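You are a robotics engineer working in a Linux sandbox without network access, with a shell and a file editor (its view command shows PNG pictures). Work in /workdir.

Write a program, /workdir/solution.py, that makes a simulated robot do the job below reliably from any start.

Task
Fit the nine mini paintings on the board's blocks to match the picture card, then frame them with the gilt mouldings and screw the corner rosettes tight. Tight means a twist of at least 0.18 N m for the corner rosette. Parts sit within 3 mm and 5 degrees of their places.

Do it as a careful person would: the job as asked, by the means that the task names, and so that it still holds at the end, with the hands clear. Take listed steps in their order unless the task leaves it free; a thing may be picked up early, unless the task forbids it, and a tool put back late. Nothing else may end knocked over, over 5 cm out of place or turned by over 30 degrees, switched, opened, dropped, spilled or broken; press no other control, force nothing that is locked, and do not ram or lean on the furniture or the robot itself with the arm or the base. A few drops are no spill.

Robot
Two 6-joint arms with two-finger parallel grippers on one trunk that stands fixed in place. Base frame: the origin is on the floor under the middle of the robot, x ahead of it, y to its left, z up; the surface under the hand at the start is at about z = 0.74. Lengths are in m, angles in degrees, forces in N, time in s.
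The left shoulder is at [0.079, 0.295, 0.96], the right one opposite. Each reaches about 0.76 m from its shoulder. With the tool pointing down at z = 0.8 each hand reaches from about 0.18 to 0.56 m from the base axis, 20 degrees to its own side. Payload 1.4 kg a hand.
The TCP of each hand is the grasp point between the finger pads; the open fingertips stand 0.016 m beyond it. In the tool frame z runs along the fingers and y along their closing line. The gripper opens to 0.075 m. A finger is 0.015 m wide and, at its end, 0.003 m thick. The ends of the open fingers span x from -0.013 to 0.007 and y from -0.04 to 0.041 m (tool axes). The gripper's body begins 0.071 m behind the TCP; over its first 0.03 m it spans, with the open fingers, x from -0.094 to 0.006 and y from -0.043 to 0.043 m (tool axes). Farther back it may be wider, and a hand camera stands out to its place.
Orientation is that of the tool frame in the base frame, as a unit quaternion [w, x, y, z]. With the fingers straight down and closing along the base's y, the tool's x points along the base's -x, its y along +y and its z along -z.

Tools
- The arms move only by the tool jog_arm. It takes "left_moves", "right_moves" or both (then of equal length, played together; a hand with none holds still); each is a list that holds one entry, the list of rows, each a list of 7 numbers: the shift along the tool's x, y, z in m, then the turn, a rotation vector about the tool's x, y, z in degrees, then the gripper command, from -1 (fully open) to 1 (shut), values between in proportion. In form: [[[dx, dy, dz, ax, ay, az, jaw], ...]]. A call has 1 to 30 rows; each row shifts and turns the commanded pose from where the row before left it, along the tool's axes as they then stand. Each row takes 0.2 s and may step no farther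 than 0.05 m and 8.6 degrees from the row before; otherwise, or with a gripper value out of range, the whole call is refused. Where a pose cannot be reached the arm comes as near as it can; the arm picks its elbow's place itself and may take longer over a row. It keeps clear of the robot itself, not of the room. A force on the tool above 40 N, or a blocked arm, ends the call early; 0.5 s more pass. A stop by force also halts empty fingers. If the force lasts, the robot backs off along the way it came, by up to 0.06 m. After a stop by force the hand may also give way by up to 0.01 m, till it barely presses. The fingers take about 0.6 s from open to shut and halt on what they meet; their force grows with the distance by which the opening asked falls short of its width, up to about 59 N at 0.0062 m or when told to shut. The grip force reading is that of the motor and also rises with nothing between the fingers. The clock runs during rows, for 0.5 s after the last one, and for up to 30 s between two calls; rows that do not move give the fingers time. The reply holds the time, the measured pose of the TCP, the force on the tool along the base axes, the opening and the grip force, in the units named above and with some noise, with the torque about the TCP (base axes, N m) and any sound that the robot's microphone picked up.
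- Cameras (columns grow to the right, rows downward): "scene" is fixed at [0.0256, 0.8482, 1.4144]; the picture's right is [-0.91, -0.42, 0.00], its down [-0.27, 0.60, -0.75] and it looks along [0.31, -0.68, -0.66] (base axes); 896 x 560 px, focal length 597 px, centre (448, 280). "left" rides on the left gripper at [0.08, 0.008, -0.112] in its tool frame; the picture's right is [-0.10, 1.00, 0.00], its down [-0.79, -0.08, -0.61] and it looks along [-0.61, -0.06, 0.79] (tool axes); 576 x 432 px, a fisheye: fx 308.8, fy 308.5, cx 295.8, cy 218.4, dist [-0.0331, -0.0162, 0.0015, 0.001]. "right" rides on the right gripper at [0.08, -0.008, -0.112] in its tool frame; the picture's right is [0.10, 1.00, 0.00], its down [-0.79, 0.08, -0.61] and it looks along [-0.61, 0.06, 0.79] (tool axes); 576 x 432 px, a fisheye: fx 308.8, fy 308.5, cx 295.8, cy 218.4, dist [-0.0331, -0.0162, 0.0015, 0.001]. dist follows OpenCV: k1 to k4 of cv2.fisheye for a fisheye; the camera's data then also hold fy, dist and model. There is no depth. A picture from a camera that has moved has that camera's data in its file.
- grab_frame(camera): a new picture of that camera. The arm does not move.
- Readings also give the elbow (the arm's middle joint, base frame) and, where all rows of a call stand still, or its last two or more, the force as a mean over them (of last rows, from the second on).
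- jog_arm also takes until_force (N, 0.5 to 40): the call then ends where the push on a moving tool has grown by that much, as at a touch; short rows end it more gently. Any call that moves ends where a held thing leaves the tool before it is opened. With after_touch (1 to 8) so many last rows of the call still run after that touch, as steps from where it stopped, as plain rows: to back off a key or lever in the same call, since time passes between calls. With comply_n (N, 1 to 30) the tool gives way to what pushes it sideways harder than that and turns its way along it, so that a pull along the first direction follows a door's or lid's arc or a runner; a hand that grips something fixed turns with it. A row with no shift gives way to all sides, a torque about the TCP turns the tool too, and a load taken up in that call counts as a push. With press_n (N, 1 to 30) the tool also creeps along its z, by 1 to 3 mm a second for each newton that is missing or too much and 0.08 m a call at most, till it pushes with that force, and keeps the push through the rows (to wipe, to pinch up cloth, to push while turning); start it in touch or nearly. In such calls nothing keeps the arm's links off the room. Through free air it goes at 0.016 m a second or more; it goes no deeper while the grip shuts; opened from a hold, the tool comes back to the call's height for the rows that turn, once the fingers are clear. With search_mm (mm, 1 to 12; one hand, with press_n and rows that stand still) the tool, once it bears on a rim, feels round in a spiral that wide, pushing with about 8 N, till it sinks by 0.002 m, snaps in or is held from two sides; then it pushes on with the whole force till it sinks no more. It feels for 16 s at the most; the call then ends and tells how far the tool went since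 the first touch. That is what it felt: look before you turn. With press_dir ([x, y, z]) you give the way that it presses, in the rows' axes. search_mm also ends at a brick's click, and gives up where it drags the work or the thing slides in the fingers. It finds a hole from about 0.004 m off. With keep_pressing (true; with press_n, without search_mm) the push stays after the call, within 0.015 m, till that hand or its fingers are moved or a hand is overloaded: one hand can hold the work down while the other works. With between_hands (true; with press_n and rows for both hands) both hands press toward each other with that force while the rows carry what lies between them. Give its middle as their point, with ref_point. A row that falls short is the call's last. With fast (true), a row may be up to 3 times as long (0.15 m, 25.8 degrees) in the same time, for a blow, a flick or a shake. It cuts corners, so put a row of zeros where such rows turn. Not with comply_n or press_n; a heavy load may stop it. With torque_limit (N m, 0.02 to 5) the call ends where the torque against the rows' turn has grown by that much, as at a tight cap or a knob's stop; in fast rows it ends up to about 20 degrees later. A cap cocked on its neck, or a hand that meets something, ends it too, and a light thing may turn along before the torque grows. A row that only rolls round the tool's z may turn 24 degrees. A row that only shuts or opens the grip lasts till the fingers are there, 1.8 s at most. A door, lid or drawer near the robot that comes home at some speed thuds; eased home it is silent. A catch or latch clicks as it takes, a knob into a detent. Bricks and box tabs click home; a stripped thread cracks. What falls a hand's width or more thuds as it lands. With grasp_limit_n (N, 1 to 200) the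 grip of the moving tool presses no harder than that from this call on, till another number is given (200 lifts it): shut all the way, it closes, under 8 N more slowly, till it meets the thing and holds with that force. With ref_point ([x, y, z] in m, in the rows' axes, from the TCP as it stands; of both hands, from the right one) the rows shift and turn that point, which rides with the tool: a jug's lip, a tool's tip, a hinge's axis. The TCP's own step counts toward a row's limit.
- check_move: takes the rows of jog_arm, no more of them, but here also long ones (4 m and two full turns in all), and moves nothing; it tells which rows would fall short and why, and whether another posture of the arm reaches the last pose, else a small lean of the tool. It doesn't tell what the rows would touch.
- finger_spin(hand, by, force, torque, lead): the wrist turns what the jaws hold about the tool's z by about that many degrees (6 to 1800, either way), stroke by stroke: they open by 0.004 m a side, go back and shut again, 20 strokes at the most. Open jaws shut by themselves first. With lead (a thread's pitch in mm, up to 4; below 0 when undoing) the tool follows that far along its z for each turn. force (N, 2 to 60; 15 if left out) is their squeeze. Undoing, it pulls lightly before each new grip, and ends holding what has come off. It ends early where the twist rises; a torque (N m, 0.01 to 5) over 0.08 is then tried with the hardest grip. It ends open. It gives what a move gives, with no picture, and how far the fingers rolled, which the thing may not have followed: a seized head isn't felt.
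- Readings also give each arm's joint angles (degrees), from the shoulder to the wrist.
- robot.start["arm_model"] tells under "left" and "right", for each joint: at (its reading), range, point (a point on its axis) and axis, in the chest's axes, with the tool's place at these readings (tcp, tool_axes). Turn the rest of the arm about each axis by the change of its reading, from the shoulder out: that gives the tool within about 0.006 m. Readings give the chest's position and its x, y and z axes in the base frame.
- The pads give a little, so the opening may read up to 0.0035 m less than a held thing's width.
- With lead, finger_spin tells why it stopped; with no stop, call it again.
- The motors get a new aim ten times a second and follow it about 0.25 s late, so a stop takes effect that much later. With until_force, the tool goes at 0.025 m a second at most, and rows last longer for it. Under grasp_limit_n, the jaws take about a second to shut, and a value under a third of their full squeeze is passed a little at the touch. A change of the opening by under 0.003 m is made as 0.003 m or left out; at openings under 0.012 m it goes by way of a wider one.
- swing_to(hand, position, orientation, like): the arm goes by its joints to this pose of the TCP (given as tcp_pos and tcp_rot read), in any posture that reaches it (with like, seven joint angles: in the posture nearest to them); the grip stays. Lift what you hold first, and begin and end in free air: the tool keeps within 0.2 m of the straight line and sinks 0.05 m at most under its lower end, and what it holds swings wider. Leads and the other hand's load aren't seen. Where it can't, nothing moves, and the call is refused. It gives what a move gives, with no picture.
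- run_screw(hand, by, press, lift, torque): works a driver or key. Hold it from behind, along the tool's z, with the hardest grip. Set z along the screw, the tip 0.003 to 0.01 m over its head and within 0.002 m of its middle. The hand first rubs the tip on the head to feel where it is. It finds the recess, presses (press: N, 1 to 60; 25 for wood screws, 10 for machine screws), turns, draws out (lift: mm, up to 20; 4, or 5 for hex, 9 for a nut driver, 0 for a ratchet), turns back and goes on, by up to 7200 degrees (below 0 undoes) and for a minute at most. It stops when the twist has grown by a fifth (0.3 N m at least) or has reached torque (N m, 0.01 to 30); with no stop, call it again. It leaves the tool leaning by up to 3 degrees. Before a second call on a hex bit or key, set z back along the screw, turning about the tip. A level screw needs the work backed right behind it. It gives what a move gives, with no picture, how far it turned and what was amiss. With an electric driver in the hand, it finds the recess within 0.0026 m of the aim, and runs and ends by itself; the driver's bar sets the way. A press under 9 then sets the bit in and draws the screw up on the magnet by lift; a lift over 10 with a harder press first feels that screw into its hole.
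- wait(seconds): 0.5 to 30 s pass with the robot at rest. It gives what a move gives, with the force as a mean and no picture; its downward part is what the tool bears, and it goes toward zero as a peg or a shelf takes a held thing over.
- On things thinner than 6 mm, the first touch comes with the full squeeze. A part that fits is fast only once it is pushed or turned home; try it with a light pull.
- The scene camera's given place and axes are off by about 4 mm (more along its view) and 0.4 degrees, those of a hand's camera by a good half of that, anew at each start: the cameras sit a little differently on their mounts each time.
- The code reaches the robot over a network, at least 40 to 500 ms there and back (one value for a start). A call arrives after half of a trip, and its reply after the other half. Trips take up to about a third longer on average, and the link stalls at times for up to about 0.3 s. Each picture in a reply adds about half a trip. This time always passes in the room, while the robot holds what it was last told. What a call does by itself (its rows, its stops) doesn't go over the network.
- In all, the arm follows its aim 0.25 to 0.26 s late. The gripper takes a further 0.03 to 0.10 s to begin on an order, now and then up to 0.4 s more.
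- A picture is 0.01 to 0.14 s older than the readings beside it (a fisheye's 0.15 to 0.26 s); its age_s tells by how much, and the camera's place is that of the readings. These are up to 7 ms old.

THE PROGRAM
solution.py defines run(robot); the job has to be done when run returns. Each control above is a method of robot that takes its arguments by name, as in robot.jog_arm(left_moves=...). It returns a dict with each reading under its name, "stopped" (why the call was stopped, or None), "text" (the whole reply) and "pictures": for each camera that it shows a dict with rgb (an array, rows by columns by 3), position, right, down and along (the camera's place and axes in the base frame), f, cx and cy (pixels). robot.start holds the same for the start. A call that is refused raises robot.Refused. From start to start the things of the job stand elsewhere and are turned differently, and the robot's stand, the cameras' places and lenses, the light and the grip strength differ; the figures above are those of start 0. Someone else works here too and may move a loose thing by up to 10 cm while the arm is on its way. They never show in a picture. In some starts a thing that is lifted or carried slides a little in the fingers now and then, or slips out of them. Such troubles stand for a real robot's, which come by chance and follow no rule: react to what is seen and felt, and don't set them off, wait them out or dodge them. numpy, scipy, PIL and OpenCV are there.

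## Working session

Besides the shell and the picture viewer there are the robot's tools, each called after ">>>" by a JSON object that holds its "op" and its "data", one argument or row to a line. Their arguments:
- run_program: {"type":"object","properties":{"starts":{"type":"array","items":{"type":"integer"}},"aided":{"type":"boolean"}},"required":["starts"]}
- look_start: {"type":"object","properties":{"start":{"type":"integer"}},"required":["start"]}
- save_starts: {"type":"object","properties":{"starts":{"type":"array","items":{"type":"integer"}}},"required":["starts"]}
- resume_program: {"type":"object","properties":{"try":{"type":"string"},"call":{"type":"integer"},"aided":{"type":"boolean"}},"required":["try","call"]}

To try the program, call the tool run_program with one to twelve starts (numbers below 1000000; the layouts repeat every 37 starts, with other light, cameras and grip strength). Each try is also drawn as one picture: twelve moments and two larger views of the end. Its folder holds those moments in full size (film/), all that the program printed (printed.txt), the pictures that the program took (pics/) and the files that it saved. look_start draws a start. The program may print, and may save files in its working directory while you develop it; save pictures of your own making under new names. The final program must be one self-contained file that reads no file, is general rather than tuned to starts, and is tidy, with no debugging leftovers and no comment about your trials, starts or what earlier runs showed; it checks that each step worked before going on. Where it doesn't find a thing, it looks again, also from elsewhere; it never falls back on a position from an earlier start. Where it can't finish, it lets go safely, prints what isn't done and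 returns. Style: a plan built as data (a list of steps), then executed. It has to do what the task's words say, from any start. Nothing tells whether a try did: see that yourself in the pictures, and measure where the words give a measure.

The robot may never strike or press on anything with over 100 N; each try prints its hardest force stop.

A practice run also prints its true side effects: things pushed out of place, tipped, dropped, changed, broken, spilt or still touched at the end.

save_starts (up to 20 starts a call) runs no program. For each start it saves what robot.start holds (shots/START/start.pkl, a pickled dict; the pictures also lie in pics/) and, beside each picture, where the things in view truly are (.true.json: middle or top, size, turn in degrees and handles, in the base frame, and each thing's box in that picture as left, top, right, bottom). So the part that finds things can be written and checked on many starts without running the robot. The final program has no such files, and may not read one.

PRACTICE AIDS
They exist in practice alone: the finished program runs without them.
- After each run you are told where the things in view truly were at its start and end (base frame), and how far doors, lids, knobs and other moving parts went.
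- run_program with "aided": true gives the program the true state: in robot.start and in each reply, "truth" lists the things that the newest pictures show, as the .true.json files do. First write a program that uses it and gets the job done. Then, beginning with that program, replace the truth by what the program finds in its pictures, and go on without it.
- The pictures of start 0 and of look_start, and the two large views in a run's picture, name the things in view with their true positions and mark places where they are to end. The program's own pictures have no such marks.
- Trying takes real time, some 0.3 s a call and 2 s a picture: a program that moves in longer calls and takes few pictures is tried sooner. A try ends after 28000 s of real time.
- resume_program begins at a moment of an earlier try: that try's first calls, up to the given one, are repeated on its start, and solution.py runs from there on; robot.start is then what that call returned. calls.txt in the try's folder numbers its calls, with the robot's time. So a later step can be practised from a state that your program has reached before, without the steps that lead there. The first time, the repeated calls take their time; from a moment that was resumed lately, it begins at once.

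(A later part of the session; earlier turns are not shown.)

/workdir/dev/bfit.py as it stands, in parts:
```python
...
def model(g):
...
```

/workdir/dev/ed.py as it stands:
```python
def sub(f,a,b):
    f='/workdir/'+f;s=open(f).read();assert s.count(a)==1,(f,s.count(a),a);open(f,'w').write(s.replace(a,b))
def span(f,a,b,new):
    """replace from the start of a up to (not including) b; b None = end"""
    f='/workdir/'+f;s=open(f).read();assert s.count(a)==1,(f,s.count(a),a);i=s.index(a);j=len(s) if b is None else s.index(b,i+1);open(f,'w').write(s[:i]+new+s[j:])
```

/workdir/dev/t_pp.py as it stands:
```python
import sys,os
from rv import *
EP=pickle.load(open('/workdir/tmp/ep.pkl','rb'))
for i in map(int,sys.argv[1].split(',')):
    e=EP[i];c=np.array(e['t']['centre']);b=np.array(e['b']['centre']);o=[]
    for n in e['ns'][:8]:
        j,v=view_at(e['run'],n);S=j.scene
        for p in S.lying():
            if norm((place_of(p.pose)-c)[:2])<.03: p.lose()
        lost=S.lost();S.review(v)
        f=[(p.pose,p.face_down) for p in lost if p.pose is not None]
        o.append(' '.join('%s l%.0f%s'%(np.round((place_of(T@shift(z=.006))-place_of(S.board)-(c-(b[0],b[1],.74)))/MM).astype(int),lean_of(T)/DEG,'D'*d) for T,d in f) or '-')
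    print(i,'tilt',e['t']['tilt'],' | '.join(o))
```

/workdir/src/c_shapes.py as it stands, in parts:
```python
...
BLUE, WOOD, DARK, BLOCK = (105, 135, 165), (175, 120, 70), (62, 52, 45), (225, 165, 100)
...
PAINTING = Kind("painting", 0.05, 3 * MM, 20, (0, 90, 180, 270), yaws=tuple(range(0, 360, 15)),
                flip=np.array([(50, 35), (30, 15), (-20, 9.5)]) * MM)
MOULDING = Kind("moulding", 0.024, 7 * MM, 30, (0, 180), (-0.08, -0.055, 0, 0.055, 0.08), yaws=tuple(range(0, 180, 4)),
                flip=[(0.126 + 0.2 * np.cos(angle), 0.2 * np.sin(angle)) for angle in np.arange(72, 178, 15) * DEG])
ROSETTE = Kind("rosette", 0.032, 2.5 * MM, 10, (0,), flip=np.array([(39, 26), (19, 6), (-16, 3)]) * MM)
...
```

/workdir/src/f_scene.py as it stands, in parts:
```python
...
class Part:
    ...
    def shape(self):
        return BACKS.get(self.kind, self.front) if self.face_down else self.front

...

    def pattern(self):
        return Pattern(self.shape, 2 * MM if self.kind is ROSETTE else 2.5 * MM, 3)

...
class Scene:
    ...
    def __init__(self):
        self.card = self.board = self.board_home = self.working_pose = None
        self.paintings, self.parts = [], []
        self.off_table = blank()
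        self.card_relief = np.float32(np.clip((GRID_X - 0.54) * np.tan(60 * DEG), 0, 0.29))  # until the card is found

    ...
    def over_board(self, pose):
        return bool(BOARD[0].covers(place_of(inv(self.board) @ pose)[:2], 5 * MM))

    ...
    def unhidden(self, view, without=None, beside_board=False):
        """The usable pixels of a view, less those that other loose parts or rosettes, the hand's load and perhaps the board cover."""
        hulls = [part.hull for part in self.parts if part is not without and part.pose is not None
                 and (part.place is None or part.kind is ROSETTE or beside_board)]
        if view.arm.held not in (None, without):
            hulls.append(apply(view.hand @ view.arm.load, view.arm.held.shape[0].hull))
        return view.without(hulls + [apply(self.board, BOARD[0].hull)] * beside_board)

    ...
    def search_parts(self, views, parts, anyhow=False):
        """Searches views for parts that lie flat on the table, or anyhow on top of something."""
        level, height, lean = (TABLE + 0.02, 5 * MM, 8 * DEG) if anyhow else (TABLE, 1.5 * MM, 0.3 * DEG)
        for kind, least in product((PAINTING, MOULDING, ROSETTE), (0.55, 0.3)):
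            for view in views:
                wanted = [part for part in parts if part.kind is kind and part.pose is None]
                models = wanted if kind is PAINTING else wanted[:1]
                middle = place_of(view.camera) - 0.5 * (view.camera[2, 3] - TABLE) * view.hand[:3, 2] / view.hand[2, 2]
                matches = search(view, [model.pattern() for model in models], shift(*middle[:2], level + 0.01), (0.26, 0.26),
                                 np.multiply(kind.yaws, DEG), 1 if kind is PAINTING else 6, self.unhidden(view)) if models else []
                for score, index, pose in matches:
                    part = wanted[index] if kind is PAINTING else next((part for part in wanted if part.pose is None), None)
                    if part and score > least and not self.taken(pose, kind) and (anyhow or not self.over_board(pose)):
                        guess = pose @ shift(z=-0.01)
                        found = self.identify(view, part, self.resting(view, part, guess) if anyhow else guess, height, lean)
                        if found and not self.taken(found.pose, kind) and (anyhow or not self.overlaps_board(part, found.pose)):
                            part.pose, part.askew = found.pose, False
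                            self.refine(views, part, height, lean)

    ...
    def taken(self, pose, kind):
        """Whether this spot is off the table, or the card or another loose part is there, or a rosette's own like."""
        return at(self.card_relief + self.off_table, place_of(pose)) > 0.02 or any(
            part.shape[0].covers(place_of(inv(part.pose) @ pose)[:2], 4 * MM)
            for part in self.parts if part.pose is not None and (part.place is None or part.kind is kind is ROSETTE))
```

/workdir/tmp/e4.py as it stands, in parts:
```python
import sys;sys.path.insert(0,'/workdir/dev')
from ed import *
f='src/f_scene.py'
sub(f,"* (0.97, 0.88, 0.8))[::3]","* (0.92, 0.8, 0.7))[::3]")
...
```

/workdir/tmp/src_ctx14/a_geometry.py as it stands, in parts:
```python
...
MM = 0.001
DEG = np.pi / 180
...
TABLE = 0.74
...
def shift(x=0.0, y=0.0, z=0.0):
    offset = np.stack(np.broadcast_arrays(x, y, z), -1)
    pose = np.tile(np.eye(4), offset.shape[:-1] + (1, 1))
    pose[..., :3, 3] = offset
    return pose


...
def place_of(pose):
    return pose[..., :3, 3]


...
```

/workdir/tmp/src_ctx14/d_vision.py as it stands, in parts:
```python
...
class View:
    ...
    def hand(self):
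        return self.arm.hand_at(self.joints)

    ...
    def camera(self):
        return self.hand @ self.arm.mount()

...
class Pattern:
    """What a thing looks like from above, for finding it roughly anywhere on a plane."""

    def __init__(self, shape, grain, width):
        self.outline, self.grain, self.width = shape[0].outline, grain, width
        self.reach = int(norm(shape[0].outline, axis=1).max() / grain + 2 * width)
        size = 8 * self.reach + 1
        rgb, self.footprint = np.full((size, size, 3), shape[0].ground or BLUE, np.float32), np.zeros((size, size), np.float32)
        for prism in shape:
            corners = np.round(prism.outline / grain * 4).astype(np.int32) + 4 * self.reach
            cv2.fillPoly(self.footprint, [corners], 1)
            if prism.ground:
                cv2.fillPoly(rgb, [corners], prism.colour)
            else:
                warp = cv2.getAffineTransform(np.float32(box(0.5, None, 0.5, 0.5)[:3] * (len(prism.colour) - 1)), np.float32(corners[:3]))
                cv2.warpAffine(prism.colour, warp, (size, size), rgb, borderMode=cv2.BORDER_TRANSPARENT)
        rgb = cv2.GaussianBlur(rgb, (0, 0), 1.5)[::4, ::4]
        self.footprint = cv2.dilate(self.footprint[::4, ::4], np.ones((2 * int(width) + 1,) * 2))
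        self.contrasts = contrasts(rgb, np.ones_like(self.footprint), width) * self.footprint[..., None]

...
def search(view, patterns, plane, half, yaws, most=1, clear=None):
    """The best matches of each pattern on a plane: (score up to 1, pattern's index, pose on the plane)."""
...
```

View /workdir/tmp/a.png

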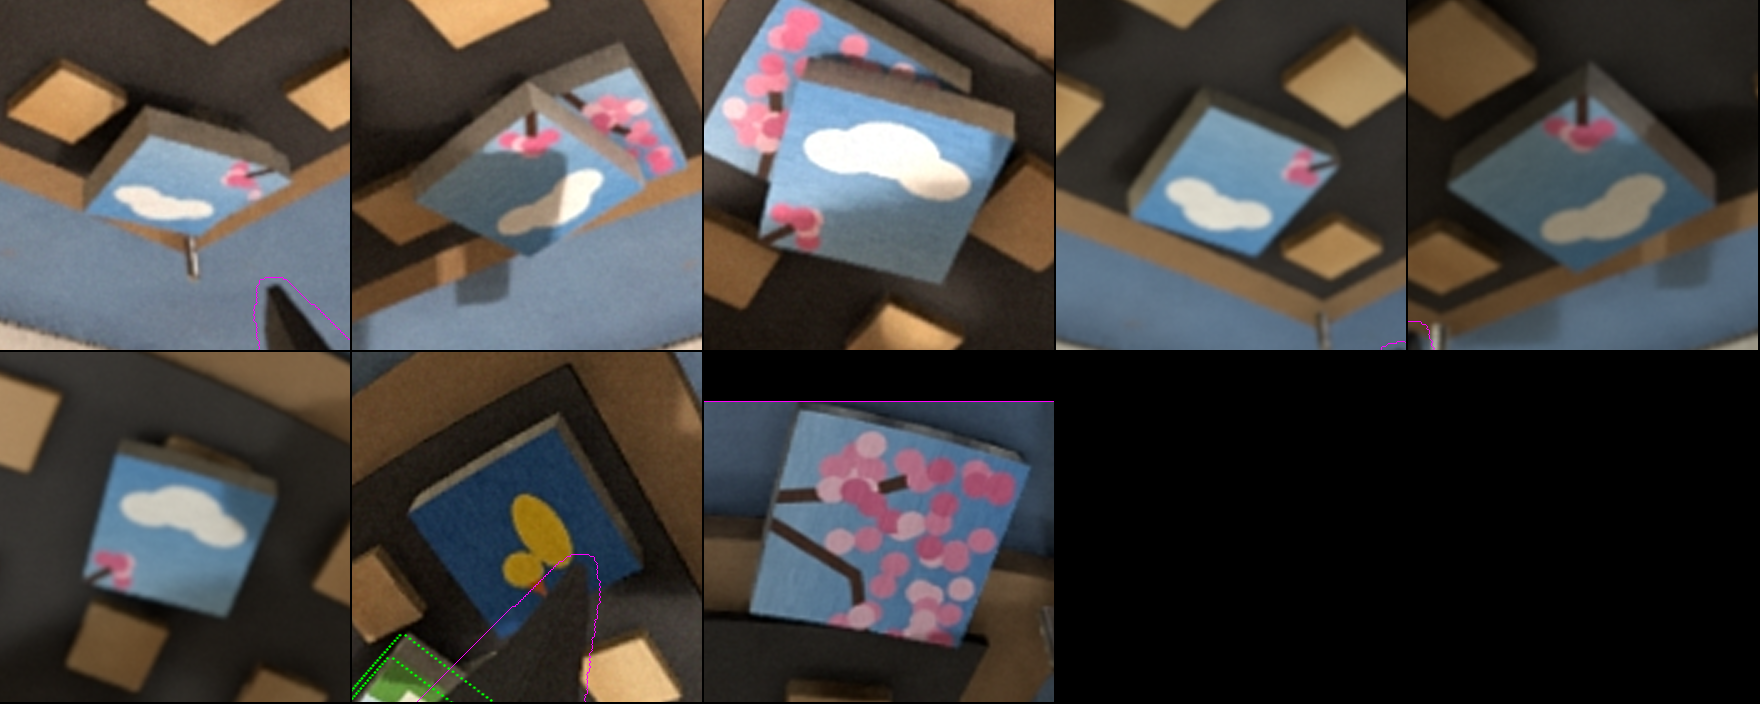

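```bash
cd /workdir; cat > tmp/e5.py <<'E'
import sys;sys.path.insert(0,'/workdir/dev')
from ed import *
f='src/d_vision.py'
sub(f,"def __init__(self, shape, grain, width):","def __init__(self, shape, grain, width, ground=None):")
sub(f,"shape[0].ground or BLUE, np.float32)","ground or shape[0].ground, np.float32)")
f='src/f_scene.py'
sub(f,'''    def pattern(self):
        return Pattern(self.shape, 2 * MM if self.kind is ROSETTE else 2.5 * MM, 3)''','''    def pattern(self, ground):
        return Pattern(self.shape, 2 * MM if self.kind is ROSETTE else 2.5 * MM, 3, ground)''')
span(f,"        for kind, least in product((PAINTING, MOULDING, ROSETTE), (0.55, 0.3)):","                        guess = pose @ shift(z=-0.01)",'''        for kind, (least, ground) in product((PAINTING, MOULDING, ROSETTE), ((0.3, DARK) if anyhow else (0.55, BLUE), (0.3, BLUE))):
            for view in views:
                wanted = [part for part in parts if part.kind is kind and part.pose is None]
                models, most = (wanted, 1 + 2 * anyhow) if kind is PAINTING else (wanted[:1], 6)
                middle = place_of(view.camera) - 0.5 * (view.camera[2, 3] - TABLE) * view.hand[:3, 2] / view.hand[2, 2]
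                matches = search(view, [model.pattern(ground) for model in models], shift(*middle[:2], level + 0.01), (0.26, 0.26),
                                 np.multiply(kind.yaws, DEG), most, self.unhidden(view)) if models else []
                for score, index, pose in matches:
                    part = wanted[index] if kind is PAINTING else next((part for part in wanted if part.pose is None), wanted[0])
                    if part.pose is None and score > least and not self.taken(pose, kind) and (anyhow or not self.over_board(pose)):
''')
E
python tmp/e5.py; grep -n "Pattern(" src/*.py; cd dev; time python t_pp.py 22,54,57,58,59,26,67,76,0,1,25,27,53,55,68,69
```

```text
src/e_calibration.py:20:    pattern, sightings = Pattern(BOARD, 3 * MM, 4), []
src/f_scene.py:45:        return Pattern(self.shape, 2 * MM if self.kind is ROSETTE else 2.5 * MM, 3, ground)
src/f_scene.py:85:    pattern = Pattern(CARD, 4 * MM, 3)
src/f_scene.py:283:        pattern = Pattern(BOARD + self.shape_of(self.fitted()), 3 * MM, 4)
22 tilt 0 [-1 -1  2] l0 | [0 0 0] l1 | [0 1 1] l0 | [-3 -1  1] l4 | [0 1 1] l1 | - | - | -
54 tilt 0 [1 0 1] l1 | [0 1 1] l1 | [0 0 1] l1 | [1 1 1] l0 | [0 1 2] l1 | [0 1 1] l0 | - | -
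57 tilt 0 [-1  1 -1] l0 | [-3  0  2] l1 | [ 0  1 -1] l9 | - | [-1 -1 -1] l1 | [-1  1  1] l3 | - | -
58 tilt 0 [0 0 1] l0 | [0 1 0] l0 | [100 -46   0] l1 [0 1 1] l1 | [ 0 -1  2] l0 | [ 99 -48  -1] l1 [0 0 0] l0 | [ 99 -46   1] l2 [-1  2 -1] l2 | - | -
59 tilt 18 [ 41 -43 -10] l1 [130   4 -27] l14D | [ 43 -41 -12] l0 | [-60   5  -9] l2 [ 1  0 -2] l19 | [-59   4 -10] l0 | [ 40 -44 -12] l1 [-60   4 -12] l0 [ -6 -16 -15] l39 | [ 40 -42 -10] l2 [-63   7 -20] l12 [ -2   5 -19] l9 | - | -
26 tilt 10 [-1 -2  2] l11 | [-1  0  2] l10 | [0 0 3] l10 | [-4 -2  4] l11 | [-2  0  1] l9 | [0 1 1] l10 | - | -
67 tilt 19 [ 3 12 -7] l19 | [ 2 -1 -3] l20 | [-1 -2 -2] l16 | - | - | - | - | [-261  -24   -7] l0
76 tilt 21 - | [1 1 2] l21 | - | - | - | - | - | -
0 tilt 13 - | [ 1  0 -1] l14 | [ 0  0 -1] l13 | [2 0 0] l13 | [2 0 1] l13
1 tilt 17 [ 2  4 -6] l0 | - | - | - | [ 1 -4 -3] l23 | [ 0 -1  0] l18 | - | -
25 tilt 13 [-1  0  1] l16 | [-2  1  1] l13 | [-1  1  1] l13 | [-2 -1  2] l14 | [-1  1  1] l12 | [-1  1  1] l13
27 tilt 10 [1 1 5] l4 | [1 2 2] l10 | [1 1 1] l10
53 tilt 13 [ -8 -14   1] l13 | [0 0 1] l12 | [ -9 -14   1] l13
55 tilt 9 [ 72 -12   9] l0 [1 1 2] l10 | [ 72 -11   8] l1 [1 2 2] l10 | [ 72 -11   9] l1 [1 1 2] l10
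68 tilt 8 [-137  -79  -10] l26D | [0 0 1] l8 | [0 1 0] l8 | [0 1 0] l8
69 tilt 6 [ 1 -1  1] l6 | [1 0 1] l7 | [1 0 1] l7
real	6m18.850s
user	7m34.761s
sys	0m0.565s
```

```bash
cd /workdir; ls; wc -l src/*.py; ls runs | tail -20
```

```text
dev
pics
runs
shots
solution.py
src
start0
tmp
   109 src/a_geometry.py
   216 src/b_arm.py
   161 src/c_shapes.py
   264 src/d_vision.py
    66 src/e_calibration.py
   432 src/f_scene.py
   183 src/g_room.py
   689 src/h_job.py
    87 src/i_plan.py
  2207 total
050_start3704
050_start3705
050_start3707
050_start3708
050_start3710
050_start3711
050_start3722
050_start3723
050_start43
051_start3713
051_start3714
051_start3715
051_start3716
051_start3717
051_start3718
051_start3719
051_start3721
051_start3724
051_start3725
051_start3726
```

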